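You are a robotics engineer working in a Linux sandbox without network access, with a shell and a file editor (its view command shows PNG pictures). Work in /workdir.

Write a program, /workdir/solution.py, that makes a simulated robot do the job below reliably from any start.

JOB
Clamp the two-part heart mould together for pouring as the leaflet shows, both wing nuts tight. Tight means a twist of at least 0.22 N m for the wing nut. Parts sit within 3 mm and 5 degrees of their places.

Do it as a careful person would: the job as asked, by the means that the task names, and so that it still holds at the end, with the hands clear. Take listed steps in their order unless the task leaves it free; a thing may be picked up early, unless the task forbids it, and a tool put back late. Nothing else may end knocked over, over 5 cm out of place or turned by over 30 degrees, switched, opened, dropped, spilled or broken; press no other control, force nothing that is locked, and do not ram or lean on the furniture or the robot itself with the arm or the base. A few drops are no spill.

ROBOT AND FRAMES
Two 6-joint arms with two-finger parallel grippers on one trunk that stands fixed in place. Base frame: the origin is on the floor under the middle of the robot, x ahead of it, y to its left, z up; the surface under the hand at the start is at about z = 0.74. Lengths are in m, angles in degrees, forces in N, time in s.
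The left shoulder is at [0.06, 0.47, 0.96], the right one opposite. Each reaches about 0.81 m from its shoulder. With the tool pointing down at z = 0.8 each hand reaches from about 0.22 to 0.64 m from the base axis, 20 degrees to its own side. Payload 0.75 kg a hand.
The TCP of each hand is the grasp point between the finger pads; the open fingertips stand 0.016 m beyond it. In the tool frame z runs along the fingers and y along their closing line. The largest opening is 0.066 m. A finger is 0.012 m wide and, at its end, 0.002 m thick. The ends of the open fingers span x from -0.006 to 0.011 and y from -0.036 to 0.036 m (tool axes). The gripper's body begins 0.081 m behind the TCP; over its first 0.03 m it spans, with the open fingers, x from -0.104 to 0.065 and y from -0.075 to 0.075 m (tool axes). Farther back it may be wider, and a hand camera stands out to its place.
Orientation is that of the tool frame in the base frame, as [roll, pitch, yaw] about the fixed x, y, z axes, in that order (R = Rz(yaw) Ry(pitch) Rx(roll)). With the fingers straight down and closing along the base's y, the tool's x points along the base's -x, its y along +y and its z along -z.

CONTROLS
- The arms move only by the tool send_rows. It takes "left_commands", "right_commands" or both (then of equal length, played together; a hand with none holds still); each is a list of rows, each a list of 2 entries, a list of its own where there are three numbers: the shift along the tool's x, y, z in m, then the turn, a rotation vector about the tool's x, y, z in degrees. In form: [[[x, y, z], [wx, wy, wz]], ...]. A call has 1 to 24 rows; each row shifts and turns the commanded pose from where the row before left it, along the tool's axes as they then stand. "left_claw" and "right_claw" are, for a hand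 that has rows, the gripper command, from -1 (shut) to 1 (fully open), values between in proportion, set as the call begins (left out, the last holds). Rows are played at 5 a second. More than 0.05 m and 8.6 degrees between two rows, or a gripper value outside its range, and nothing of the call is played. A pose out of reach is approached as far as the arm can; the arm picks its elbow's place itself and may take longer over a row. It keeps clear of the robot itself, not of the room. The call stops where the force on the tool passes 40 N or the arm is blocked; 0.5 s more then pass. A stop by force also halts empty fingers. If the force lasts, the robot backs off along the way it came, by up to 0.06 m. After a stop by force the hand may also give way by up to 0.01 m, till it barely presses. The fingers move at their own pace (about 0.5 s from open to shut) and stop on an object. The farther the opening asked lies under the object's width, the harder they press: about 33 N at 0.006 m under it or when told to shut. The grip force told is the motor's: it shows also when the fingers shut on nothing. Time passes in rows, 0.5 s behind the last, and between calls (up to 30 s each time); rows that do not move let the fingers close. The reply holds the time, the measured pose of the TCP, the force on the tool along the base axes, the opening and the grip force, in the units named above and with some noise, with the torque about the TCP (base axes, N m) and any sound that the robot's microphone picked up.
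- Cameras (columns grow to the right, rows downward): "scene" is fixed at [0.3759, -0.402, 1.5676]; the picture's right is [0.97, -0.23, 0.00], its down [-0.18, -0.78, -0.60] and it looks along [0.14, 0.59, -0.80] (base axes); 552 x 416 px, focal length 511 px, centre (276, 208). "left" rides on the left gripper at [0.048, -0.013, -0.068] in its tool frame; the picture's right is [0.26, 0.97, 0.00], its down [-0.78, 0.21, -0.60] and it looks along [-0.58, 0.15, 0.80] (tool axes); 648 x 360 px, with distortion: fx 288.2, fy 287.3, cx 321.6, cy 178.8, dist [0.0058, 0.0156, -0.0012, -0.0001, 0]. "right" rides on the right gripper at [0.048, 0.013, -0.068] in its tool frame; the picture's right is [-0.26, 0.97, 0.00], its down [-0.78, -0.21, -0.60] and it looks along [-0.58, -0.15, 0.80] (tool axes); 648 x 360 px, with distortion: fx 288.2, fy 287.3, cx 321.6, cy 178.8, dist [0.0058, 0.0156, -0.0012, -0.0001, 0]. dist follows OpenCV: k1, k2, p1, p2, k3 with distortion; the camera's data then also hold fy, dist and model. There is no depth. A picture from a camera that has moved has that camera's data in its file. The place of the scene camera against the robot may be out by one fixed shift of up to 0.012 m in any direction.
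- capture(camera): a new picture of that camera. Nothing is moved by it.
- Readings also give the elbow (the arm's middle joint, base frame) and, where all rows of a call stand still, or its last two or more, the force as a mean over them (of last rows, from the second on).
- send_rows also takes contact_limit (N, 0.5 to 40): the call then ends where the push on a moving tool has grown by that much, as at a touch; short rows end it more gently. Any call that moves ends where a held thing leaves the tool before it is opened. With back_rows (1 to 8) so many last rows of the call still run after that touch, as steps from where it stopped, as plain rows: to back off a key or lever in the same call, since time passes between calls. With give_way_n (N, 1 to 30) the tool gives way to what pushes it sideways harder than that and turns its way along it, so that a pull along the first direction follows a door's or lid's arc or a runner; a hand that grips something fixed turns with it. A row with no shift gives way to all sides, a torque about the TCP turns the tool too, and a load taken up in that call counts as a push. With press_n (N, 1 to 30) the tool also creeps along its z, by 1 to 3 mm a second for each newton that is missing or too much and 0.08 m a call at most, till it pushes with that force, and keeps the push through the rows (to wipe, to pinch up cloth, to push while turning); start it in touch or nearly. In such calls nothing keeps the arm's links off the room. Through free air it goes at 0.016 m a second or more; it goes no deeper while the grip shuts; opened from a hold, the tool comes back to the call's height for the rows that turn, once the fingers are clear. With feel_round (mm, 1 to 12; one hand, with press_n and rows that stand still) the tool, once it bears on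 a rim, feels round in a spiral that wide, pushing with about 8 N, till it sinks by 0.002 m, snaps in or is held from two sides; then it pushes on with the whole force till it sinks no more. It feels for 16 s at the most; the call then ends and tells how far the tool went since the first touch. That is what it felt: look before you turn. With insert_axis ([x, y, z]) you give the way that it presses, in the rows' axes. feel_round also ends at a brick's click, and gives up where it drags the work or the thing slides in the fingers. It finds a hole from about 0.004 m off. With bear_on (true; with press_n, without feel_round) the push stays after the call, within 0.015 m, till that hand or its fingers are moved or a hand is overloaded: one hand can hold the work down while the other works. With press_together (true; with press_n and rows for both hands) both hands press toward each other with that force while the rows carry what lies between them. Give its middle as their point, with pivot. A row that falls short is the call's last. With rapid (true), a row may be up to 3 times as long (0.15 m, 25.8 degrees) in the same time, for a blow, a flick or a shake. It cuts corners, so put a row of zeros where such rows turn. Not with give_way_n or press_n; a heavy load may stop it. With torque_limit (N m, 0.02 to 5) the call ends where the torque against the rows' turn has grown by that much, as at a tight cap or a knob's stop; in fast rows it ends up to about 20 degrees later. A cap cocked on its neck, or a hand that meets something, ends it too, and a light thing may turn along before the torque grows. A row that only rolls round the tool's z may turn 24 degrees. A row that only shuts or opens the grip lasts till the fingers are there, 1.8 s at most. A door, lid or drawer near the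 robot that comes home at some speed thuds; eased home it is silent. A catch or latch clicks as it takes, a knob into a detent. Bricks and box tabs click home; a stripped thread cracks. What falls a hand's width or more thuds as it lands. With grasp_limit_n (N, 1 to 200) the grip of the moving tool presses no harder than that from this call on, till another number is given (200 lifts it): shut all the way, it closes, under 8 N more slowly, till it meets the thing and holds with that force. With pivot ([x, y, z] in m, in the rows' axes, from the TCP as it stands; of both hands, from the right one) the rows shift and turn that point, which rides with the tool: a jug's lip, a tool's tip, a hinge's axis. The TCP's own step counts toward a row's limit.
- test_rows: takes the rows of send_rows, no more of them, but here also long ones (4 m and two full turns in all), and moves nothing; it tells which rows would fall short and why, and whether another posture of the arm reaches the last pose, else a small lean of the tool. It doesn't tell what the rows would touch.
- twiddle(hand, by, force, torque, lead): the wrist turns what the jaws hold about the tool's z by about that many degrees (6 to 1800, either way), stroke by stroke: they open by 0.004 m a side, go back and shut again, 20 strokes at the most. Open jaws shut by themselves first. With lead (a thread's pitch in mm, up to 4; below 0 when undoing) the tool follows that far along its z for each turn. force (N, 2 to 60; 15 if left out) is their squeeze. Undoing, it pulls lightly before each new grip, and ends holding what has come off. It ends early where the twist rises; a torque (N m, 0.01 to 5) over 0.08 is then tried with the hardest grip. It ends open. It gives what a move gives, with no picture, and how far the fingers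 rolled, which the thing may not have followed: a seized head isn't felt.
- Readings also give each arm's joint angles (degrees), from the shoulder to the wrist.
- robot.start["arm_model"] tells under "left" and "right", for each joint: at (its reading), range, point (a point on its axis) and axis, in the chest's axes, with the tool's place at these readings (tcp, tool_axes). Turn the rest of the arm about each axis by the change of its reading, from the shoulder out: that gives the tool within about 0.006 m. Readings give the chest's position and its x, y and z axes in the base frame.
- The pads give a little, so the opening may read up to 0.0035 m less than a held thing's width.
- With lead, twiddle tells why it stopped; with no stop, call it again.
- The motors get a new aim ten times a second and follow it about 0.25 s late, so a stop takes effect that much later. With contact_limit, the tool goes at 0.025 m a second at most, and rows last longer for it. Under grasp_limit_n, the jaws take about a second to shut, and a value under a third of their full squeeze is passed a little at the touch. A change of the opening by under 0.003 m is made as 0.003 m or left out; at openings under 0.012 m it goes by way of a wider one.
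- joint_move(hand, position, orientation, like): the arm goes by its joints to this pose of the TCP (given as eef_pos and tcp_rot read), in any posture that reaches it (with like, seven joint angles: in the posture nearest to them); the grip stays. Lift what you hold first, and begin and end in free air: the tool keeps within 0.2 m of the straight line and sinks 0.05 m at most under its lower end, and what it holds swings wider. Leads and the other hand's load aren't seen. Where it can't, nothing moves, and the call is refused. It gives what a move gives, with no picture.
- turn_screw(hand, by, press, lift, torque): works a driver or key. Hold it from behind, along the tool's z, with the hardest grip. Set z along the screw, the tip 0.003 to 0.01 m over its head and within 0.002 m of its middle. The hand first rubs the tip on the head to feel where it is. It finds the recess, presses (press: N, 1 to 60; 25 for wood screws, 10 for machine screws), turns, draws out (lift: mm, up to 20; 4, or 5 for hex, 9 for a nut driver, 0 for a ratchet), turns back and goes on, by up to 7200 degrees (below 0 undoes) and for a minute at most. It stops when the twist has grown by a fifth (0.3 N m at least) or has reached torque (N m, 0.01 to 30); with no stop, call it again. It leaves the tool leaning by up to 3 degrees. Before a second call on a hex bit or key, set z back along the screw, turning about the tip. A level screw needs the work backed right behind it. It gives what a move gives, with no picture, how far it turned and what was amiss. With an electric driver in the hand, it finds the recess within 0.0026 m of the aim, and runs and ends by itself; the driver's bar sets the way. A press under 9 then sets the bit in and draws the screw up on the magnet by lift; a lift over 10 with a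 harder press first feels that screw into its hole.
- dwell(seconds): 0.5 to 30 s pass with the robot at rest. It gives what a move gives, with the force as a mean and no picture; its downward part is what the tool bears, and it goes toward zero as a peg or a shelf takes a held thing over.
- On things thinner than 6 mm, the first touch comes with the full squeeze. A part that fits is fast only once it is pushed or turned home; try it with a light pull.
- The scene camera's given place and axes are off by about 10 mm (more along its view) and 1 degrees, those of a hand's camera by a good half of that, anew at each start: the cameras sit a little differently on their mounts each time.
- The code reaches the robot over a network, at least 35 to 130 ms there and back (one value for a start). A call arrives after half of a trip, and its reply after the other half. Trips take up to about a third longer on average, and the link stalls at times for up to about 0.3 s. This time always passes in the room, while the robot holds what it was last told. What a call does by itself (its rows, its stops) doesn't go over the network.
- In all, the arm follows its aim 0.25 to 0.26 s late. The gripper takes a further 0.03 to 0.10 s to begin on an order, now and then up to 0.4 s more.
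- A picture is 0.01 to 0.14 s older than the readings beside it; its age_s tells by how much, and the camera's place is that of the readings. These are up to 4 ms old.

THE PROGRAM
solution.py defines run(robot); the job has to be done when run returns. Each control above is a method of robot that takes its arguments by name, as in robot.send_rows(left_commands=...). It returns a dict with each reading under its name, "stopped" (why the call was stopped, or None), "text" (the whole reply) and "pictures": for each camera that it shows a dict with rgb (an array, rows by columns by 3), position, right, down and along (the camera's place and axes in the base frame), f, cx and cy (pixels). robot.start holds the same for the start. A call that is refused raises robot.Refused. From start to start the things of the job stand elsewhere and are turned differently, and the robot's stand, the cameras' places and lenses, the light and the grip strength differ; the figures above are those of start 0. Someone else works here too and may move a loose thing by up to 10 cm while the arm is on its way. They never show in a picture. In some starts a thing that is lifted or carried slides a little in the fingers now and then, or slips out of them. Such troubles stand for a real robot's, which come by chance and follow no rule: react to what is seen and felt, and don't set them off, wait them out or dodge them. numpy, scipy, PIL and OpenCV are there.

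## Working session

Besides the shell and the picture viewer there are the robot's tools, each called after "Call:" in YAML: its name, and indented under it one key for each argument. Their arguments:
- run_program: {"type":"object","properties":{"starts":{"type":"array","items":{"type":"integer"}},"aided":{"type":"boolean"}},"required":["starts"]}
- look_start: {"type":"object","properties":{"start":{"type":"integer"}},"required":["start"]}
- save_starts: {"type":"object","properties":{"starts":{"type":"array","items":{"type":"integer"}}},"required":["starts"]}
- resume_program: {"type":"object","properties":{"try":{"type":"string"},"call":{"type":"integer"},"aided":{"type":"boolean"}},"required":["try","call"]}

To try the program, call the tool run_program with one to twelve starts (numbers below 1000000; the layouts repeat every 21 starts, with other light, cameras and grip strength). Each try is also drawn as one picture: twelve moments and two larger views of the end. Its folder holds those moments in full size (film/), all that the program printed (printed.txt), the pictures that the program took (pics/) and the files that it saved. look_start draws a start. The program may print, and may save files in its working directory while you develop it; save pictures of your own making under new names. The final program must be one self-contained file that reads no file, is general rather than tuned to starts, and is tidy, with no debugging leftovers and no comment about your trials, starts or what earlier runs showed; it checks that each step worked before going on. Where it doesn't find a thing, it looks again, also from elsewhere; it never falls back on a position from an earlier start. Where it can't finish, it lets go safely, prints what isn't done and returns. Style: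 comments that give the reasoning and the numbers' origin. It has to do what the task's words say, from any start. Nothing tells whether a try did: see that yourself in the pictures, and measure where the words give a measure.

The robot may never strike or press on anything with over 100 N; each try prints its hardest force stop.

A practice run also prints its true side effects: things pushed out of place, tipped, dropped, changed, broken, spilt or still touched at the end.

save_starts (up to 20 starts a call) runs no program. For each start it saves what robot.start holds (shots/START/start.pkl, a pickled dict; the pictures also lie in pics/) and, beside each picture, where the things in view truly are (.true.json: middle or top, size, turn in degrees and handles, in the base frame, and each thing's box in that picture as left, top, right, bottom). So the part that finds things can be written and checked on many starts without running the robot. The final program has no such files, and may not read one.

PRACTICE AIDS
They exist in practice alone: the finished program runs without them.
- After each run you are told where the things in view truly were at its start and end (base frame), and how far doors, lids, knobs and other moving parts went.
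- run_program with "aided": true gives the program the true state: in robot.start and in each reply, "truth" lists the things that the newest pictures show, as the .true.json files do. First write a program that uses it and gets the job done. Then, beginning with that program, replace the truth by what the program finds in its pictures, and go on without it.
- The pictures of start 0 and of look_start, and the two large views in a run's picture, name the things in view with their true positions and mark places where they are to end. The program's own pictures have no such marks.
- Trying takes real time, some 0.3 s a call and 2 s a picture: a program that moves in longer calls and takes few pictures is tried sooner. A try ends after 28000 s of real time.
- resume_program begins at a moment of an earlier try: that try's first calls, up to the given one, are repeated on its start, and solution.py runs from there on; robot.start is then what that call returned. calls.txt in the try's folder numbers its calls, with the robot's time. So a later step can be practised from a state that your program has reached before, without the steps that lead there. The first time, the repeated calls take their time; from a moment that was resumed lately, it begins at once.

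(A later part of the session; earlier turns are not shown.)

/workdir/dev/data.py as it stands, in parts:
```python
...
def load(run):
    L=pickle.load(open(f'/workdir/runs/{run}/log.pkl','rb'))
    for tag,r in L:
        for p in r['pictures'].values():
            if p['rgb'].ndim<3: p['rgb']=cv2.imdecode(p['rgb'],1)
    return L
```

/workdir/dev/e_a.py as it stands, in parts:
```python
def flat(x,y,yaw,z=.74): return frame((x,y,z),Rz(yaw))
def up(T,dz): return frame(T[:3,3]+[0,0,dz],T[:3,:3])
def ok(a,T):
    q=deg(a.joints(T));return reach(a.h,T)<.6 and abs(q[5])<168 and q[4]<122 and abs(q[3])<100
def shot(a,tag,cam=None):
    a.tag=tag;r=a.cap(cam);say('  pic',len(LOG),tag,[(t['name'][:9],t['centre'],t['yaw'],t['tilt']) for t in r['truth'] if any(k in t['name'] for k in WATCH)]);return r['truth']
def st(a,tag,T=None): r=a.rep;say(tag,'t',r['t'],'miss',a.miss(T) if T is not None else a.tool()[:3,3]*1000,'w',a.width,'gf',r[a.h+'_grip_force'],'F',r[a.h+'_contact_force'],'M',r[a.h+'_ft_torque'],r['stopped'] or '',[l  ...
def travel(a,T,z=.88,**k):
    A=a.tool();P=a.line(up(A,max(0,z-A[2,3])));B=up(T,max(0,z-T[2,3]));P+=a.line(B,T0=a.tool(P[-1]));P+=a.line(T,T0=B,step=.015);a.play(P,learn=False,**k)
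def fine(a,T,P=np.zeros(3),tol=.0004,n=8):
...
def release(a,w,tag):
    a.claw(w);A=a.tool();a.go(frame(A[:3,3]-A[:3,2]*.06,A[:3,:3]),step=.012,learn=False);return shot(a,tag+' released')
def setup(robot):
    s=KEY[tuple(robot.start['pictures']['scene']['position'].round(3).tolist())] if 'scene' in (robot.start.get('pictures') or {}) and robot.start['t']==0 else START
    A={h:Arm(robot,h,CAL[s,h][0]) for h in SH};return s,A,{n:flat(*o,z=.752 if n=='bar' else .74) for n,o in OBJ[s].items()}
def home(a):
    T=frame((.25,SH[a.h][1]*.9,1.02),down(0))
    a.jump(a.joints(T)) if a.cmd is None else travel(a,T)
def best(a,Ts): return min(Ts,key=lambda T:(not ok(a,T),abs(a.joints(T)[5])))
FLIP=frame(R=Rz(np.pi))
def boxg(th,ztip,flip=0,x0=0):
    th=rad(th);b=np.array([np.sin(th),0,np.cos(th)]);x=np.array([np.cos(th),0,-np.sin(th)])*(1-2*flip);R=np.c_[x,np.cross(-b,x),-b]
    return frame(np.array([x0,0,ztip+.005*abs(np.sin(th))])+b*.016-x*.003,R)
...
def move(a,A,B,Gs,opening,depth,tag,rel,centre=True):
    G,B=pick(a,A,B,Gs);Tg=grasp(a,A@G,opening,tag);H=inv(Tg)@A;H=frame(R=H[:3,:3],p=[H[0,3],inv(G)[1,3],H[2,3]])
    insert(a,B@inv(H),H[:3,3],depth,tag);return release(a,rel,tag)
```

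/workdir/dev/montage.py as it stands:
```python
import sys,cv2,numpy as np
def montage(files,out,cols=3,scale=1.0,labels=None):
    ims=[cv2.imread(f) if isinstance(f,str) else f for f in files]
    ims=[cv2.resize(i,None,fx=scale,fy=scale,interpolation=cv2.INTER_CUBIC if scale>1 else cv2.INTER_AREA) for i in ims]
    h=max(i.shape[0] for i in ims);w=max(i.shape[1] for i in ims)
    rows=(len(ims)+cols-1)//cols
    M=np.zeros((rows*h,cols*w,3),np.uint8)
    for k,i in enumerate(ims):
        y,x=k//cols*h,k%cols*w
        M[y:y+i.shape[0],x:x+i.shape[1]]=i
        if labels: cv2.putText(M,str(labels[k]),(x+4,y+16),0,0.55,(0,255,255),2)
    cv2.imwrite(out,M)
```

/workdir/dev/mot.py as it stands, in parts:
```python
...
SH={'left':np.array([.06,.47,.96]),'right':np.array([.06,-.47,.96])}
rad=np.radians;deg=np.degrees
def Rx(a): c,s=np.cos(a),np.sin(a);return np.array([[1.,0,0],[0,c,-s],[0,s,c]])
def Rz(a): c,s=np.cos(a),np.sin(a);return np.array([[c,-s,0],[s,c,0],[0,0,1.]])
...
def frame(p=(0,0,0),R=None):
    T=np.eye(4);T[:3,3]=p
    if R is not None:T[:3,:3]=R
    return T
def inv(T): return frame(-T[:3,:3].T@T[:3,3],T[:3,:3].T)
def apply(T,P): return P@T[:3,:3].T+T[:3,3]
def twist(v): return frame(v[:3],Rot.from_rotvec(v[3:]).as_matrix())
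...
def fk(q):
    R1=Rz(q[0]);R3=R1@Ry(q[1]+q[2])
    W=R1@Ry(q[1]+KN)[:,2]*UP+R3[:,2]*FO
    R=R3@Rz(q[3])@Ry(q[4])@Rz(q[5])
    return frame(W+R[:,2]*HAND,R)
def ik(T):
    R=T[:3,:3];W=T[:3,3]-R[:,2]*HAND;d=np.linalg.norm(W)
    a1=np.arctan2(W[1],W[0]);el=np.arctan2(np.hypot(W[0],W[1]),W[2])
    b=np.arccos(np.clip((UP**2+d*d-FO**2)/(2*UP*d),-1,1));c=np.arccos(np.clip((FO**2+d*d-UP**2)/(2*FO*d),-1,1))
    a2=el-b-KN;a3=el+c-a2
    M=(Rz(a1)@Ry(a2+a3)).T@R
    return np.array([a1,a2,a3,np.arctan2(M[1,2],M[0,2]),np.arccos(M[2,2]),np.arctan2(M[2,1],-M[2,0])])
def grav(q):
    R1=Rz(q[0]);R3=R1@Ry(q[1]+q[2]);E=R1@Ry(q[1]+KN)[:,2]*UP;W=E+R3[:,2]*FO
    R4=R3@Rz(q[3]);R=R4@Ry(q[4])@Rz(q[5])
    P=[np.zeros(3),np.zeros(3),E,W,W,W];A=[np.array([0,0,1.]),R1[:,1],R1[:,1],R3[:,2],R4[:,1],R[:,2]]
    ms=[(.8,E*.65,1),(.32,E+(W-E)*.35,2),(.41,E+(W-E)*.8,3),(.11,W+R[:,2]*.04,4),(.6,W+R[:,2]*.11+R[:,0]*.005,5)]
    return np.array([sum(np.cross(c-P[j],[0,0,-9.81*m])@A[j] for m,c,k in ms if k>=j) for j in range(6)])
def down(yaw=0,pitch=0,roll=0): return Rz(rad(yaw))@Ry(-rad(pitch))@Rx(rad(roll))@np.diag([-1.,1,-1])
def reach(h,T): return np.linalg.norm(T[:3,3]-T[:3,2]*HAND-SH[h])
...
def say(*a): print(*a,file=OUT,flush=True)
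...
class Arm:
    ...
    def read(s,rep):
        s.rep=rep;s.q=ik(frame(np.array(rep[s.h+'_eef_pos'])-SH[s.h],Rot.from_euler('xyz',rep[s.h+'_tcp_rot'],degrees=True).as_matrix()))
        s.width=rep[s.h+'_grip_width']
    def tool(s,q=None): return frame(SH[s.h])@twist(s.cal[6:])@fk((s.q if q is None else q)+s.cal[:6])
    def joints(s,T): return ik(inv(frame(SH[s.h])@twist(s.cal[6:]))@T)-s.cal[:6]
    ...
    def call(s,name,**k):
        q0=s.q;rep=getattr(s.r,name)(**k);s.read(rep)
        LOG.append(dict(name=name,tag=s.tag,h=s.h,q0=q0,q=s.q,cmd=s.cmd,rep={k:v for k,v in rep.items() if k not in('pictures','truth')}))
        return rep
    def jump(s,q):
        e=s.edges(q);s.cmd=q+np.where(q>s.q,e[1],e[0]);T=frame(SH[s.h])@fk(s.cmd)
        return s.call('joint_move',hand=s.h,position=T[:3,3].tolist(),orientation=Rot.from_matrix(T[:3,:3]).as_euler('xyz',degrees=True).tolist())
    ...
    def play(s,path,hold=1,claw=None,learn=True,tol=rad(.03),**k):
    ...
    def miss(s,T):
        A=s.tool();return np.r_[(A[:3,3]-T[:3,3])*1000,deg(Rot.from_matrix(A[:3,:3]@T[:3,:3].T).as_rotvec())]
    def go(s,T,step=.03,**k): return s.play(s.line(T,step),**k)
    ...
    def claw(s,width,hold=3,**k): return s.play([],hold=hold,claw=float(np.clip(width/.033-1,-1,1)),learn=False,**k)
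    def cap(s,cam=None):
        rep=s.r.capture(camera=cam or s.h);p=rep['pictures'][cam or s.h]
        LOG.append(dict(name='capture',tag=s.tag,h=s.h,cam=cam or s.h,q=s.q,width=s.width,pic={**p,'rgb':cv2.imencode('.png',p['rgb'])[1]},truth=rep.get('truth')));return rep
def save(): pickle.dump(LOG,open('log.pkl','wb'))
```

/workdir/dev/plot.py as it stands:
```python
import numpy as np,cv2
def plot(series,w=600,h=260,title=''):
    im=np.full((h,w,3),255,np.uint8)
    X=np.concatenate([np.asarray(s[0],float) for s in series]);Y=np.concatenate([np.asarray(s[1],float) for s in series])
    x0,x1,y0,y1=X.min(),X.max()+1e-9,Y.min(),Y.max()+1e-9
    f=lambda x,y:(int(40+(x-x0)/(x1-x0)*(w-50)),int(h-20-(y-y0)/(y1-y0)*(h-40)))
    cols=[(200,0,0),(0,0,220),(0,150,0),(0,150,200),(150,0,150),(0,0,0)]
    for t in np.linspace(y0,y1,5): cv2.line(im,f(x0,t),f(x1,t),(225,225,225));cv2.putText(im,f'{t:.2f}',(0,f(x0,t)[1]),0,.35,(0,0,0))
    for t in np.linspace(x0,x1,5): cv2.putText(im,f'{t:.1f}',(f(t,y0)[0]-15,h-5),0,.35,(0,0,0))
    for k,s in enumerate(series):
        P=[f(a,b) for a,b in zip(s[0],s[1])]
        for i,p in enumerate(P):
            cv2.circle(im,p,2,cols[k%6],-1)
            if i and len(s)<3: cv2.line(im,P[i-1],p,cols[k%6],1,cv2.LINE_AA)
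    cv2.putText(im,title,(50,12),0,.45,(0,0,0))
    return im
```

View /workdir/view/a.png

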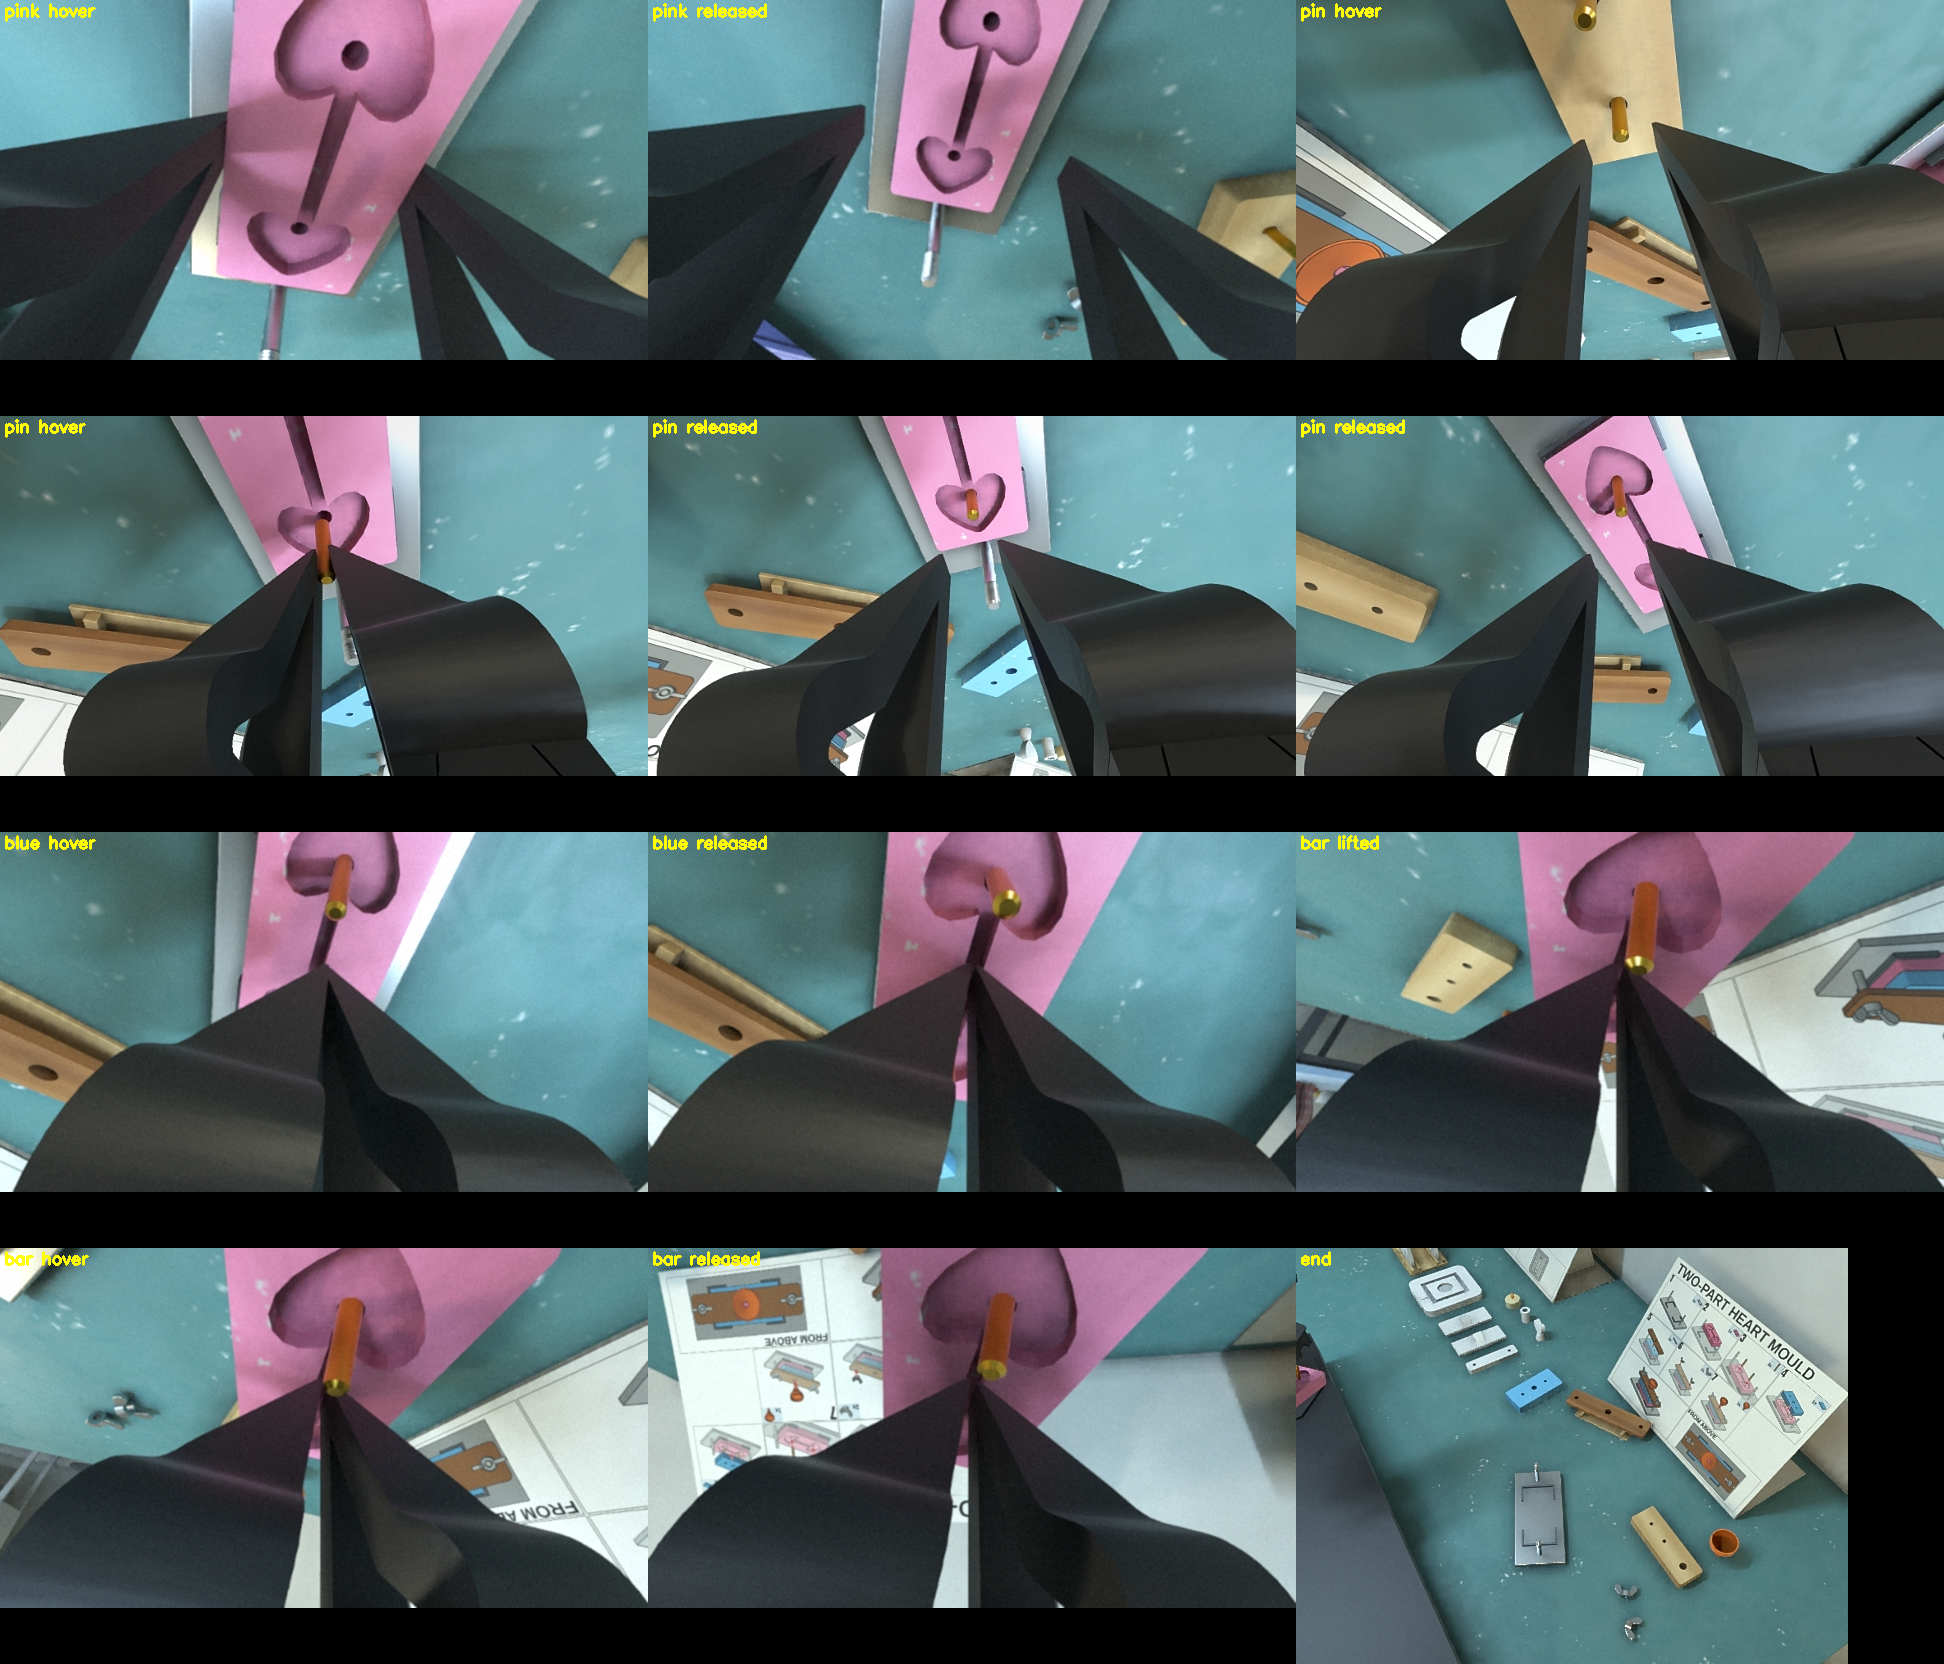

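```bash
cd /workdir/dev; cat > fr7.py <<'EOF'
from mot import *
import sys
L=pickle.load(open('/workdir/runs/013_start6/log.pkl','rb'))
for i in list(range(27,35))+list(range(53,60))+list(range(62,69)):
    b=L[i]
    if b['name']=='capture':continue
    print(i,'way',b.get('way',np.zeros(6)).astype(int)[[1,2,4]],'dq',deg(b['q']-b['q0'])[[1,2,4]],'e',deg(b['cmd']-b['q'])[[1,2,4]],'miss',deg(b['q']-b.get('goal',b['q']))[[1,2,4]],'q',deg(b['q']).round(0))
# regression of resting offsets by direction and travel
D=[]
for run in ('008_start5','008_start6','008_start9','008_start10','013_start6','012_start6'):
    for b in pickle.load(open(f'/workdir/runs/{run}/log.pkl','rb'))[:100]:
        if 'way' in b: D.append((b['way'],deg(b['q']-b['q0']),deg(b['cmd']-b['q']),grav(b['q']),deg(b['q'])))
D=np.array(D)
from plot import plot
from montage import montage
ims=[]
for j in (1,2,4):
    S=[]
    for w in (1,-1):
        for lo,hi in ((.15,1),(1,999)):
            m=(D[:,0,j]==w)&(D[:,1,j]*w>lo)&(D[:,1,j]*w<hi);S.append((D[m,3,j] if j!=2 else D[m,3,1],D[m,2,j].clip(-3,1.5),0))
    ims.append(plot(S,title=f'J{j+1}',h=400))
montage(ims,'/workdir/view/a.png',3)
EOF
python3 fr7.py
```

```text
27 way [0 0 0] dq [ 0.12  0.13 -0.08] e [-0.48 -0.69  0.13] miss [0. 0. 0.] q [ 31.  63.  36.   7.  75. -60.]
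28 way [-1 -1  1] dq [-0.08 -0.36  0.25] e [-2.26 -1.21  0.45] miss [ 0.01  0.19 -0.25] q [ 31.  63.  36.   7.  75. -60.]
29 way [0 0 0] dq [-0.19  0.3  -0.23] e [-2.06 -1.51  0.68] miss [0. 0. 0.] q [ 31.  63.  36.   7.  75. -60.]
31 way [ 1  1 -1] dq [ 0.21  1.87 -1.83] e [ 0.47 -1.96  0.58] miss [-0.85  1.82 -0.88] q [ 31.  63.  38.   8.  73. -61.]
32 way [ 1 -1  1] dq [ 1.1  -2.51  1.38] e [-0.63 -0.3  -0.3 ] miss [ 0.25 -0.71  0.5 ] q [ 31.  64.  35.   8.  74. -60.]
33 way [0 0 0] dq [ 0.09  0.27 -0.15] e [-0.72 -0.57  0.05] miss [0. 0. 0.] q [ 31.  64.  36.   8.  74. -60.]
34 way [0 0 0] dq [ 0.05 -0.41  0.49] e [-0.78 -0.16 -0.44] miss [ 0.05 -0.41  0.49] q [ 31.  64.  35.   7.  75. -60.]
53 way [0 0 0] dq [ 0.37 -0.49 -0.53] e [-0.63 -0.78  0.36] miss [0. 0. 0.] q [ 31.  63.  36.  -2.  80. -44.]
54 way [0 0 0] dq [-0.08  0.3   0.63] e [-0.55 -1.08  0.23] miss [0. 0. 0.] q [ 31.  63.  36.  -2.  80. -43.]
55 way [0 0 0] dq [ 0.12 -0.41 -0.06] e [-0.68 -0.66 -0.14] miss [0. 0. 0.] q [ 31.  63.  36.  -2.  80. -44.]
57 way [ 1  1 -1] dq [ 1.61 -0.08 -1.04] e [-1.41  0.87 -0.8 ] miss [ 1.03 -1.    0.56] q [ 31.  65.  36.  -2.  79. -44.]
58 way [-1  1 -1] dq [ 0.05 -0.21  0.02] e [-3.31  1.08 -0.82] miss [ 1.08 -1.21  0.58] q [ 31.  65.  35.  -1.  79. -44.]
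59 way [0 0 0] dq [ 0.05 -0.76  0.5 ] e [-3.36  1.84 -1.32] miss [ 0.05 -0.76  0.5 ] q [ 31.  65.  35.  -1.  80. -44.]
62 way [ 1  1 -1] dq [-14.01  31.41 -17.43] e [-0.53 -0.46  0.41] miss [ 0.2   0.34 -0.64] q [53. 49. 60. -1. 70.  6.]
63 way [ 1  1 -1] dq [ 0.86  0.23 -1.1 ] e [-0.42 -0.14 -0.01] miss [ 0.09  0.03 -0.23] q [53. 50. 60. -1. 69.  5.]
64 way [0 0 0] dq [ 0.05 -0.05  0.1 ] e [-0.47 -0.09  0.01] miss [0. 0. 0.] q [53. 50. 60. -1. 69.  5.]
66 way [0 0 0] dq [ 0.57  0.05 -0.11] e [-0.38 -0.14  0.11] miss [0. 0. 0.] q [53. 50. 60. -1. 69.  6.]
67 way [ 1  1 -1] dq [ 0.23 -0.12 -1.42] e [ 0.14  0.51 -0.51] miss [-0.47 -0.62  0.27] q [53. 51. 60. -1. 68.  5.]
68 way [0 0 0] dq [-0.01  0.02 -0.11] e [ 0.15  0.48 -0.39] miss [-0.01  0.02 -0.11] q [53. 51. 60. -1. 68.  5.]
```

```bash
cd /workdir/dev; cat > e_n.py <<'EOF'
def run(robot):
    try:
        a=Arm(robot,'right')
        for d in (.59,.5):
            p=SH['right']+[d*np.cos(.3),d*np.sin(.3),-.1];R=down(20)
            a.jump(a.joints(frame(p+[0,0,.03],R)));a.jump(a.joints(frame(p,R)))
            a.call('dwell',seconds=5)
            for tag,rows in (('tiny',lambda i:[[[1e-5*(-1)**i,0,0],[0,0,0]]]*3),('roll',lambda i:[[[0,0,0],[0,0,5.*(-1)**i]]]*3),('x.2',lambda i:[[[2e-4*(-1)**i,0,0],[0,0,0]]]*1),('y1',lambda i:[[[0,1e-3*(-1)**i,0],[0,0,0]]]*1),('rad',lambda i:[[[-2e-4,0,0],[0,0,0]]]*1),('radback',lambda i:[[[2e-4,0,0],[0,0,0]]]*1)):
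                a.tag=tag
                for i in range(12 if 'rad' not in tag else 26):
                    for r in rows(i): a.cmd=ik(fk(a.cmd)@twist(np.r_[r[0],rad(r[1])]))
                    a.call('send_rows',right_commands=rows(i))
            a.tag=''
    finally: save()
EOF
cat mot.py e_n.py > ../solution.py; cat > fr8.py <<'EOF'
import pickle,numpy as np,glob
from plot import plot
from montage import montage
deg=np.degrees
L=[l for l in pickle.load(open(sorted(glob.glob('/workdir/runs/*/log.pkl'))[-1],'rb')) if l['tag']];ims=[]
for K in (L[:100],L[100:]):
    C=deg([l['cmd'] for l in K]);Q=deg([l['q'] for l in K]);n=np.arange(len(K))
    ims+=[plot([(n,C[:,j]-C[0,j]),(n,Q[:,j]-C[0,j])],title=f'J{j+1}',h=300,w=480) for j in (0,1,2,4)]
montage(ims,'/workdir/view/a.png',4)
EOF
```

```text
(no output)
```

Call:
run_program:
  starts: [5]
  aided: true

```text
start 5: the program ran to its end; ended at 197 s after 206 calls; force stops 0; side effects: none; picture: runs/014_start5/film.png
truly, at the start (base frame, m): clamp base middle [0.404, 0.005, 0.774], turned 32.0 degrees; pink mould half middle [0.317, 0.217, 0.75], turned 80.0 degrees; core pin middle [0.562, -0.143, 0.765], turned -102.0 degrees; core pin middle [0.554, -0.183, 0.765], turned -102.0 degrees; blue mould half middle [0.446, 0.295, 0.749], turned 67.0 degrees; clamp bar middle [0.594, 0.045, 0.756], turned -93.0 degrees; pouring funnel middle [0.289, -0.246, 0.765], turned 37.0 degrees; wing nut middle [0.635, -0.105, 0.748], turned 95.0 degrees; wing nut middle [0.57, -0.324, 0.748], turned 21.0 degrees; parts block middle [0.553, -0.188, 0.75], turned -102.0 degrees; clamp bar rest middle [0.594, 0.045, 0.746], turned -93.0 degrees
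truly, at the end (base frame, m): clamp base middle [0.404, 0.005, 0.774], turned 32.0 degrees; pink mould half middle [0.317, 0.217, 0.75], turned 80.0 degrees; blue mould half middle [0.446, 0.295, 0.749], turned 67.0 degrees; clamp bar middle [0.594, 0.045, 0.756], turned -93.0 degrees; pouring funnel middle [0.289, -0.246, 0.765], turned 37.0 degrees; wing nut middle [0.635, -0.105, 0.748], turned 95.0 degrees; wing nut middle [0.57, -0.324, 0.748], turned 21.0 degrees; parts block middle [0.553, -0.188, 0.75], turned -102.0 degrees; heart mould leaflet middle [0.784, -0.025, 0.873], turned -94.0 degrees; clamp bar rest middle [0.594, 0.045, 0.746], turned -93.0 degrees
```

```bash
cd /workdir/dev; python3 fr8.py
```

```text
(no output)
```

View /workdir/view/a.png

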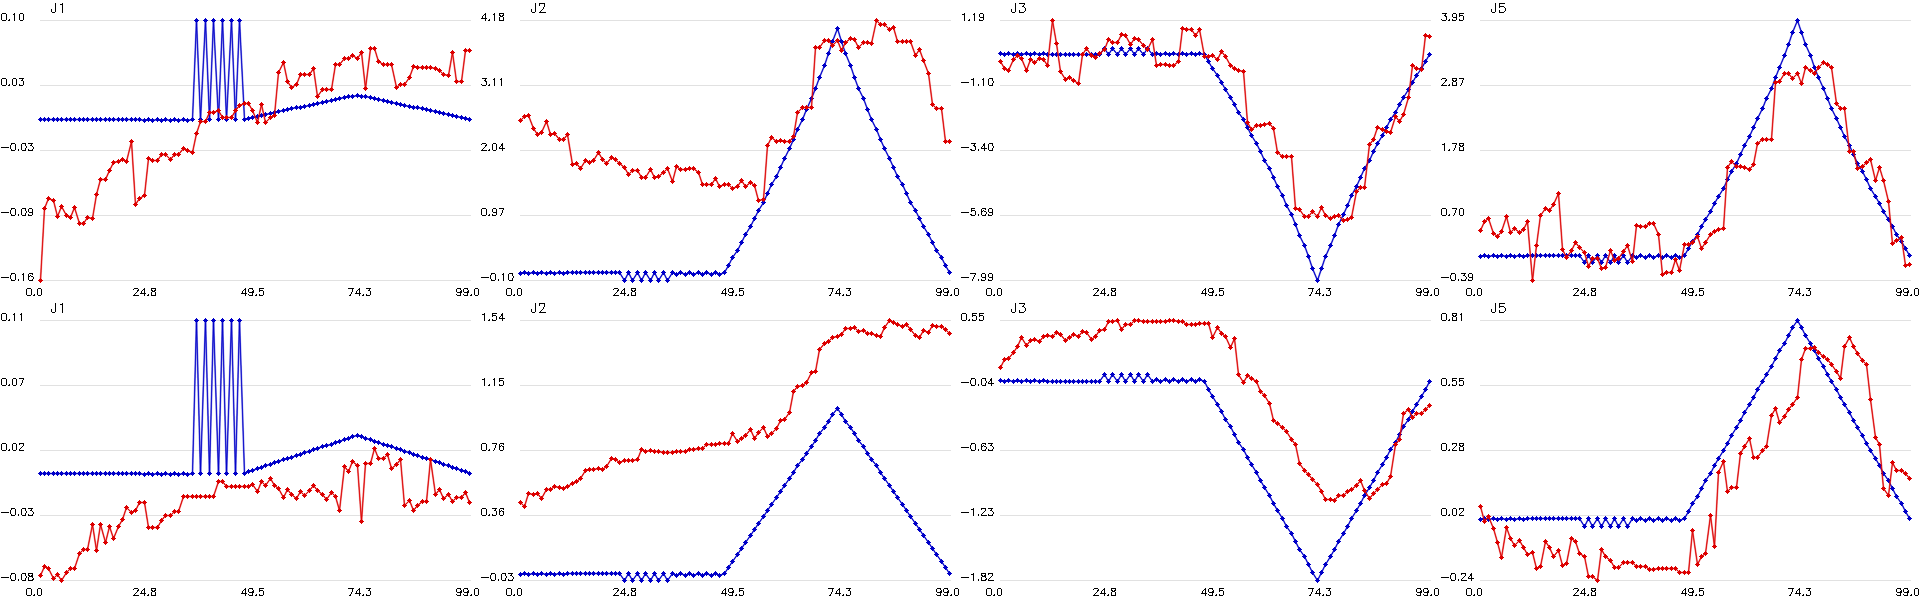

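```bash
cd /workdir/dev
python3 - <<'EOF'
s=open('e_a.py').read()
s=s.replace("reach(a.h,T)<.6 and","reach(a.h,T)<LIM[0] and")
s+='''
LIM=[.57]
def push(a,dq,hold=1):
    c=a.cmd+dq;rows=a.rows([c]*hold);a.cmd=c;a.call('send_rows',**{a.h+'_commands':[r for r,_ in rows]})
def lower(a,T,P=np.zeros(3),step=.003,tol=.001,log=None,press=False):
    stall=0;tr=[]
    for i in range(30):
        left=apply(a.tool(),P)[2]-apply(T,P)[2]
        if left<tol and not press or stall==3: break
        if stall: push(a,rad([0,.22,.12,0,0,0]))
        else: a.play([a.joints(up(T,max(left-step,-.001 if not press else -1)))],learn=False,hold=0)
        now=apply(a.tool(),P)-apply(T,P);stall=stall+1 if left-now[2]<.0007 else 0;tr.append(tuple((now*1000).round(1).tolist()))
    say('   lower',tr);return left
def grasp(a,T,opening,tag,**k):
    travel(a,up(T,.025),claw=opening/.033-1);a.go(up(T,.014),step=.005,learn=False);fine(a,up(T,.014),tol=.0007);lower(a,T,step=.005);fine(a,up(T,a.miss(T)[2]/1000),tol=.0007);st(a,tag+' at',T)
    a.claw(0,**k);G=a.tool();a.go(up(G,.05),step=.015,learn=False);say('   w',a.width);shot(a,tag+' lifted');return G
def insert(a,T,P,depth,tag):
    H=up(T,depth+.003);travel(a,up(H,.014),z=max(.88,H[2,3]+.03));lower(a,H,P,step=.005);H=up(T,a.miss(T)[2]/1000);n=fine(a,H,P);shot(a,tag+' hover')
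    lower(a,T,P,press=True);st(a,tag+' down',T)
def seen(a,A,name,z0):
    travel(a,max((T for T in (frame(A[:3,3]+[0,0,.15]-Rz(rad(y))@[d,0,0],down(y)) for y in (-30,0,30) for d in (.05,.1,.15)) if ok(a,T)),key=lambda T:T[0,3]))
    for t in a.cap()['truth']:
        if t['name']==name and np.hypot(*(A[:2,3]-t['centre'][:2]))>.002: say('moved',t);return flat(*t['centre'][:2],rad(t['yaw']),A[2,3])
    return A
'''
open('e_a.py','w').write(s)
EOF
cat > e_a2.py <<'EOF'
WATCH=['pink'];START=6
def run(robot):
    try:
        s,A,O=setup(robot);l,r=A['left'],A['right'];B=O['base'];t=.012
        for h in A: home(A[h])
        Gs=lambda z:[boxg(th,z,f) for th in range(-40,41,5) for f in (0,1)]
        move(l,seen(l,O['pink'],'pink mould half',0),up(B,t),Gs(.007),.066,.005,'pink',.066);home(l)
        WATCH[:]=['pin']
        for x,sx in ((-.045,-1),(-.005,1)):
            P=O['block']@frame((x,0,.008));Q=B@frame((sx*.031,0,t+.003))
            az=np.arctan2(*(P[:3,3]-SH['right'])[1::-1]);P[:3,:3]=Rz(az);Q[:3,:3]=Rz(np.arctan2(*(Q[:3,3]-SH['right'])[1::-1]))
            move(r,P,Q,[boxg(-th,.023,1) for th in (0,5,10,15,20,25,30)],.024,.011,'pin',.02)
        home(r);WATCH[:]=['pin','blue']
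        move(l,seen(l,O['blue'],'blue mould half',0),up(B,t+.02),Gs(.006),.066,.017,'blue',.066);WATCH[:]=['bar','blue','base']
        LIM[0]=.585
        move(l,seen(l,O['bar'],'clamp bar',0),up(B,t+.038),Gs(.0),.06,.019,'bar',.058);home(l);shot(l,'end','scene')
    finally: save()
EOF
cat mot.py cal.py e_a.py e_a2.py > ../solution.py
```

```text
(no output)
```

Call:
run_program:
  starts: [6,10]
  aided: true

```text
start 6: the program ran to its end; ended at 211 s after 184 calls; force stops 0; side effects: none; picture: runs/015_start6/film.png
truly, at the start (base frame, m): clamp base middle [0.408, -0.009, 0.774], turned -117.0 degrees; pink mould half middle [0.388, 0.301, 0.75], turned 177.0 degrees; core pin middle [0.572, -0.135, 0.765], turned -91.0 degrees; core pin middle [0.572, -0.175, 0.765], turned -91.0 degrees; blue mould half middle [0.528, 0.208, 0.749], turned 13.0 degrees; clamp bar middle [0.585, 0.039, 0.756], turned -60.0 degrees; pouring funnel middle [0.651, -0.238, 0.765], turned -10.0 degrees; wing nut middle [0.466, -0.212, 0.748], turned 143.0 degrees; wing nut middle [0.441, -0.268, 0.748], turned 30.0 degrees; parts block middle [0.572, -0.18, 0.75], turned -91.0 degrees; clamp bar rest middle [0.585, 0.039, 0.746], turned -60.0 degrees
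truly, at the end (base frame, m): clamp base middle [0.408, -0.009, 0.774], turned -117.0 degrees; pink mould half middle [0.408, -0.008, 0.762], turned -117.0 degrees; blue mould half middle [0.407, -0.008, 0.781], turned -116.0 degrees; clamp bar middle [0.407, -0.008, 0.794], turned -117.0 degrees; pouring funnel middle [0.651, -0.238, 0.765], turned -10.0 degrees; wing nut middle [0.466, -0.212, 0.748], turned 143.0 degrees; wing nut middle [0.441, -0.268, 0.748], turned 30.0 degrees; cottage ridge beam middle [0.514, 0.41, 0.746], turned -90.0 degrees; cottage roof slab middle [0.514, 0.483, 0.754], turned 90.0 degrees; cottage roof slab middle [0.514, 0.562, 0.754], turned -90.0 degrees

start 10: the program crashed; ended at 159 s after 137 calls; force stops 0; side effects: none; picture: runs/015_start10/film.png
truly, at the start (base frame, m): clamp base middle [0.335, 0.02, 0.774], turned 94.0 degrees; pink mould half middle [0.392, 0.24, 0.75], turned 77.0 degrees; core pin middle [0.563, -0.148, 0.765], turned -86.0 degrees; core pin middle [0.566, -0.188, 0.765], turned -86.0 degrees; blue mould half middle [0.561, 0.213, 0.749], turned -141.0 degrees; clamp bar middle [0.541, 0.026, 0.756], turned -116.0 degrees; pouring funnel middle [0.665, -0.174, 0.765], turned -120.0 degrees; wing nut middle [0.463, -0.233, 0.748], turned 49.0 degrees; wing nut middle [0.376, -0.15, 0.748], turned 73.0 degrees; parts block middle [0.566, -0.193, 0.75], turned -86.0 degrees; clamp bar rest middle [0.541, 0.026, 0.746], turned -116.0 degrees; cottage ridge beam middle [0.514, 0.41, 0.746], turned -90.0 degrees
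truly, at the end (base frame, m): clamp base middle [0.335, 0.02, 0.774], turned 94.0 degrees; pink mould half middle [0.336, 0.02, 0.762], turned 94.0 degrees; blue mould half middle [0.337, 0.019, 0.784], turned -86.0 degrees; clamp bar middle [0.541, 0.026, 0.756], turned -116.0 degrees; pouring funnel middle [0.665, -0.174, 0.765], turned -120.0 degrees; wing nut middle [0.463, -0.233, 0.748], turned 49.0 degrees; wing nut middle [0.376, -0.15, 0.748], turned 73.0 degrees; clamp bar rest middle [0.541, 0.026, 0.746], turned -116.0 degrees; parts block middle [0.562, -0.194, 0.75], turned -85.0 degrees; heart mould leaflet middle [0.834, 0.114, 0.873], turned -90.0 degrees
Traceback (most recent call last):
  File "solution.py", line 197, in run
    move(l,seen(l,O['bar'],'clamp bar',0),up(B,t+.038),Gs(.0),.06,.019,'bar',.058);home(l);shot(l,'end','scene')
    ~~~~^^^^^^^^^^^^^^^^^^^^^^^^^^^^^^^^^^^^^^^^^^^^^^^^^^^^^^^^^^^^^^^^^^^^^^^^^^
  File "solution.py", line 156, in move
    G,B=pick(a,A,B,Gs);Tg=grasp(a,A@G,opening,tag);H=inv(Tg)@A;H=frame(R=H[:3,:3],p=[H[0,3],inv(G)[1,3],H[2,3]])
        ~~~~^^^^^^^^^^
  File "solution.py", line 154, in pick
    G,f=min(C,key=lambda c:-c[0][2,2]*-5+abs(a.joints(A@c[0])[5]-a.joints(B@c[1]@c[0])[5])*.02);return G,B@f
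        ~~~^^^^^^^^^^^^^^^^^^^^^^^^^^^^^^^^^^^^^^^^^^^^^^^^^^^^^^^^^^^^^^^^^^^^^^^^^^^^^^^^^^^^
ValueError: min() iterable argument is empty
```

```bash
cd /workdir/dev; for s in 6 10; do grep -v "pic.*lifted\|pic.*hover" ../runs/015_start$s/out.txt | sed 's/ gf .* M \[[^]]*\]//; s/, /,/g' | cut -c1-260; done
```

```text
   lower [(-0.4,-0.0,9.9),(-0.7,0.4,5.6),(-0.3,0.2,1.4),(0.4,-0.2,0.1)]
pink at t 18.7 miss [ 0.41 -0.21  0.1   0.1  -0.1   0.12] w 0.0661  []
   w 0.0534
   lower [(-0.4,-0.0,5.4),(-0.2,-0.2,-0.8)]
   lower [(-0.3,-0.3,2.3),(0.0,-0.7,1.0),(0.9,-0.8,1.0),(1.0,-1.0,0.8),(0.9,-1.0,0.9)]
pink down t 32.5 miss [ 0.98 -0.78  0.77 -0.51  0.21  0.34] w 0.0534  []
  pic 30 pink released [('pink moul',[0.409,-0.009,0.762],-117.0,0)]
   lower [(-0.8,-0.8,7.7),(0.2,-0.0,2.0),(0.1,0.1,-1.9)]
pin at t 55.0 miss [ 0.13  0.1  -1.89  0.14 -0.31  0.08] w 0.0241  []
   w 0.0046
   lower [(-1.5,1.8,10.0),(-0.1,0.8,5.8),(0.0,0.5,1.2),(-0.3,-0.1,-1.6)]
   lower [(0.4,0.4,8.8),(0.4,0.1,6.5),(0.9,0.1,3.9),(1.2,1.1,1.2),(1.0,0.5,0.1),(1.0,0.6,0.0),(1.8,1.3,0.1),(1.9,1.5,0.1)]
pin down t 71.2 miss [ 1.64  1.34  0.08  0.25 -0.33 -0.06] w 0.0046  []
  pic 63 pin released [('pink moul',[0.409,-0.009,0.762],-117.0,0),('core pin',[0.423,0.019,0.772],-72.0,0)]
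   lower [(0.7,0.0,10.9),(0.5,-0.1,6.3),(-1.0,-0.9,-0.5)]
pin at t 92.2 miss [-0.08  0.1  -0.76  0.12 -0.1   0.15] w 0.0244  []
   w 0.0046
   lower [(-0.1,1.3,11.4),(-1.3,-0.5,6.6),(0.2,0.6,3.2),(0.1,0.6,0.6)]
   lower [(0.8,0.4,11.0),(1.3,1.4,10.0),(0.7,0.7,8.1),(0.4,0.9,7.4),(0.7,0.8,6.1),(1.1,1.2,5.7),(0.5,0.6,4.0),(0.5,1.0,2.1),(0.4,0.5,0.9),(2.1,2.2,0.3),(2.1,2.2,-0.1),(2.3,2.7,-0.2)]
pin down t 112.4 miss [ 1.98  2.29 -0.24  0.63 -0.49 -0.09] w 0.0046  []
  pic 104 pin released [('pink moul',[0.409,-0.008,0.762],-117.0,0),('core pin',[0.423,0.019,0.772],-72.0,0),('core pin',[0.395,-0.036,0.772],-67.0,0)]
   lower [(0.7,-0.6,9.2),(-0.3,-0.9,4.8),(-0.1,-0.8,0.2)]
blue at t 137.6 miss [-0.06 -0.5  -0.21 -0.45  0.45  0.88] w 0.0661  []
   w 0.0534
   lower [(0.3,0.5,7.1),(-0.9,1.7,-1.3)]
   lower [(1.1,-0.5,15.6),(0.1,0.7,11.8),(1.2,-0.5,9.8),(1.2,-0.6,8.4),(-1.4,2.2,2.3),(-0.6,1.0,1.3),(-0.1,0.5,1.1),(0.6,-0.4,1.0),(0.6,-0.6,0.9)]
blue down t 158.6 miss [ 0.56 -0.39  0.88 -0.45 -0.22 -0.08] w 0.0534  []
  pic 142 blue released [('pink moul',[0.408,-0.008,0.762],-117.0,0),('core pin',[0.422,0.019,0.772],-72.0,0),('core pin',[0.394,-0.036,0.772],-64.0,0),('blue moul',[0.408,-0.009,0.781],-117.0,0)]
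   lower [(0.7,0.1,8.0),(0.5,-0.1,1.9),(0.1,1.1,-2.5)]
bar at t 181.2 miss [ 0.28  0.56 -3.13 -0.26 -0.12  0.37] w 0.06  []
   w 0.0429
   lower [(0.3,0.2,6.7),(0.2,-0.2,1.2),(-1.2,0.7,-1.7)]
   lower [(0.5,1.3,12.9),(0.8,-0.7,7.6),(0.5,-0.6,7.0),(0.6,-0.8,5.2),(0.9,-0.8,4.6),(1.1,-0.8,4.5),(1.2,-0.8,4.4)]
bar down t 202.7 miss [ 1.17 -0.68  4.25 -0.79  0.03  0.15] w 0.0429  []
  pic 182 bar released [('clamp bas',[0.408,-0.009,0.774],-117.0,0),('blue moul',[0.407,-0.008,0.781],-116.0,0),('clamp bar',[0.407,-0.008,0.794],-117.0,0),('clamp bar',[0.584,0.039,0.746],-60.0,0)]
  pic 184 end [('clamp bas',[0.408,-0.009,0.774],-117.0,0),('blue moul',[0.407,-0.008,0.781],-116.0,0),('clamp bar',[0.407,-0.008,0.794],-117.0,0)]
   lower [(0.7,-0.1,9.0),(-0.5,-0.3,3.2),(-0.2,0.2,-0.6)]
pink at t 14.6 miss [-0.2   0.24 -0.62 -0.1   0.02 -0.13] w 0.066  []
   w 0.054
   lower [(-0.8,-0.1,6.4),(-0.9,-0.2,0.8)]
   lower [(1.2,0.7,6.8),(-0.1,0.2,2.8),(0.0,-0.4,0.4),(0.1,-0.6,0.3),(0.2,-0.7,0.2),(0.2,-0.6,0.2)]
pink down t 34.5 miss [ 0.19 -0.61  0.21 -0.07 -0.04 -0.13] w 0.054  []
  pic 33 pink released [('pink moul',[0.336,0.02,0.762],94.0,0)]
   lower [(0.5,0.9,6.8),(1.0,0.4,2.3),(0.0,-0.3,-2.5)]
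pin at t 50.8 miss [ 0.01 -0.28 -2.52 -0.02  0.02 -0.09] w 0.0243  []
   w 0.0045
   lower [(-0.9,1.5,10.6),(-0.3,0.9,5.2),(0.0,1.7,0.3)]
   lower [(1.0,0.4,11.9),(0.8,-0.0,10.8),(2.1,2.1,10.4),(2.3,2.1,10.2),(2.5,2.0,9.9)]
pin down t 67.2 miss [ 2.29  1.73  9.91  0.35 -0.29 -0.14] w 0.0047  []
  pic 59 pin released [('pink moul',[0.336,0.02,0.762],94.0,0),('core pin',[0.338,-0.011,0.772],-42.0,0)]
   lower [(-0.4,0.2,10.7),(0.3,0.3,6.2),(-0.1,0.3,1.5),(-0.2,0.2,-1.7)]
pin at t 84.7 miss [-0.22  0.15 -1.72 -0.16  0.06 -0.1 ] w 0.0238  []
   w 0.0047
   lower [(-1.1,0.9,11.5),(-0.7,1.0,7.3),(-1.0,0.8,1.7),(-1.5,-0.6,-2.0)]
   lower [(1.2,1.5,10.1),(0.9,1.1,10.4),(1.0,1.1,10.4),(1.2,1.6,10.1)]
pin down t 102.1 miss [ 1.15  1.35 10.11  0.46 -0.1  -0.07] w 0.0047  []
  pic 92 pin released [('pink moul',[0.336,0.02,0.762],94.0,0),('core pin',[0.338,-0.011,0.772],-42.0,0),('core pin',[0.344,0.057,0.773],-53.0,66)]
   lower [(0.6,-0.1,10.2),(0.6,-0.4,5.5),(1.4,-0.6,1.3),(1.7,-0.7,0.1)]
blue at t 126.6 miss [-0.43 -0.18  0.09  0.1   0.39  0.02] w 0.066  []
   w 0.054
   lower [(-0.8,0.2,8.1),(-0.6,0.2,2.6),(0.5,0.5,-1.4)]
   lower [(0.0,0.7,14.8),(0.4,0.2,12.7),(0.4,0.3,9.8),(0.8,-0.6,7.3),(1.0,-0.9,5.9),(1.0,-0.8,5.2),(0.9,-0.6,5.0),(0.9,-0.7,5.0),(0.4,-0.4,2.9),(0.7,-0.6,2.6),(1.0,-0.7,2.4),(1.0,-0.7,2.5)]
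blue down t 152.2 miss [ 0.77 -0.63  2.48 -0.31 -0.45 -0.49] w 0.054  []
  pic 135 blue released [('pink moul',[0.336,0.02,0.762],94.0,0),('core pin',[0.338,-0.011,0.772],-42.0,1),('core pin',[0.343,0.056,0.775],-62.0,89),('blue moul',[0.337,0.019,0.784],-86.0,3)]
```

```bash
cd /workdir/dev; tail -n 3 ../runs/015_start6/calls.txt
cat > e_a3.py <<'EOF'
WATCH=['nut','base'];START=6
def upright(a,x,y,yaw,spot):
    N=flat(x,y,rad(yaw),.7485)@frame((0,.0105,0),Rx(np.pi/2))
    th=rad(35);b=np.array([0,np.cos(th),np.sin(th)]);x=np.array([0,np.sin(th),-np.cos(th)]);R=np.c_[x,np.cross(-b,x),-b]
    G=frame(np.array([0,0,.015])+b*.011-x*.003,R);grasp(a,N@G,.054,'nut')
    U=min((flat(*spot,rad(y),.7425)@frame(R=Rx(rad(15))) for y in range(0,360,10)),key=lambda U:np.abs(a.joints(U@G)[[3,5]]).sum()+10*(not ok(a,U@G)))
    travel(a,up(U@G,.012));lower(a,U@G,step=.005);tr=release(a,.056,'nut')
    t=[t for t in tr if t['name']=='wing nut' and t['tilt']<10][0];return flat(*t['centre'][:2],rad(t['yaw']))
GN=frame((0,0,.022),Rz(np.pi/2)@np.diag([1.,-1,-1]))
def run(robot):
    try:
        s,A,O=setup(robot);a=A['right'];B=O['base'];home(a)
        N=upright(a,.441,-.268,30,(.40,-.25))
        T=best(a,[N@GN,N@FLIP@GN]);Tg=grasp(a,T,.052,'nut2');H=inv(Tg)@N;H[1,3]=0;say(H[:3,3]*1000)
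        S=B@frame((.078,0,.069-.004));S=min((S@frame(R=Rz(rad(y))) for y in range(0,360,5)),key=lambda S:abs(a.joints(S@inv(H))[5]+rad(150)))
        insert(a,S@inv(H),H[:3,3],.004,'stud');shot(a,'on stud');shot(a,'on stud','scene')
        a.claw(0,hold=1)
    finally: save()
EOF
cat mot.py cal.py e_a.py e_a3.py > ../solution.py
```

```text
182 205.9 s capture
183 210.6 s send_rows
184 210.6 s capture
```

Call:
resume_program:
  try: "015_start6"
  call: 183
  aided: true

```text
start 6: the program ran to its end; ended at 284 s after 58 calls; force stops 0; side effects: hm nut1 is still touched; picture: runs/016_start6/film.png
truly, at the start (base frame, m): clamp base middle [0.408, -0.009, 0.774], turned -117.0 degrees; pink mould half middle [0.388, 0.301, 0.75], turned 177.0 degrees; core pin middle [0.572, -0.135, 0.765], turned -91.0 degrees; core pin middle [0.572, -0.175, 0.765], turned -91.0 degrees; blue mould half middle [0.528, 0.208, 0.749], turned 13.0 degrees; clamp bar middle [0.585, 0.039, 0.756], turned -60.0 degrees; pouring funnel middle [0.651, -0.238, 0.765], turned -10.0 degrees; wing nut middle [0.466, -0.212, 0.748], turned 143.0 degrees; wing nut middle [0.441, -0.268, 0.748], turned 30.0 degrees; parts block middle [0.572, -0.18, 0.75], turned -91.0 degrees; clamp bar rest middle [0.585, 0.039, 0.746], turned -60.0 degrees
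truly, at the end (base frame, m): clamp base middle [0.408, -0.009, 0.774], turned -117.0 degrees; pink mould half middle [0.408, -0.008, 0.762], turned -117.0 degrees; blue mould half middle [0.407, -0.008, 0.781], turned -116.0 degrees; clamp bar middle [0.408, -0.008, 0.794], turned -117.0 degrees; pouring funnel middle [0.651, -0.238, 0.765], turned -10.0 degrees; wing nut middle [0.466, -0.212, 0.748], turned 143.0 degrees; wing nut middle [0.372, -0.078, 0.816], turned 113.0 degrees; parts block middle [0.569, -0.182, 0.75], turned -90.0 degrees; clamp bar rest middle [0.584, 0.039, 0.746], turned -60.0 degrees; cottage ridge beam middle [0.514, 0.41, 0.746], turned -90.0 degrees; cottage roof slab middle [0.514, 0.483, 0.754], turned 90.0 degrees; cottage roof slab middle [0.514, 0.562, 0.754], turned -90.0 degrees; heart mould leaflet middle [0.812, 0.012, 0.873], turned -89.0 degrees
```

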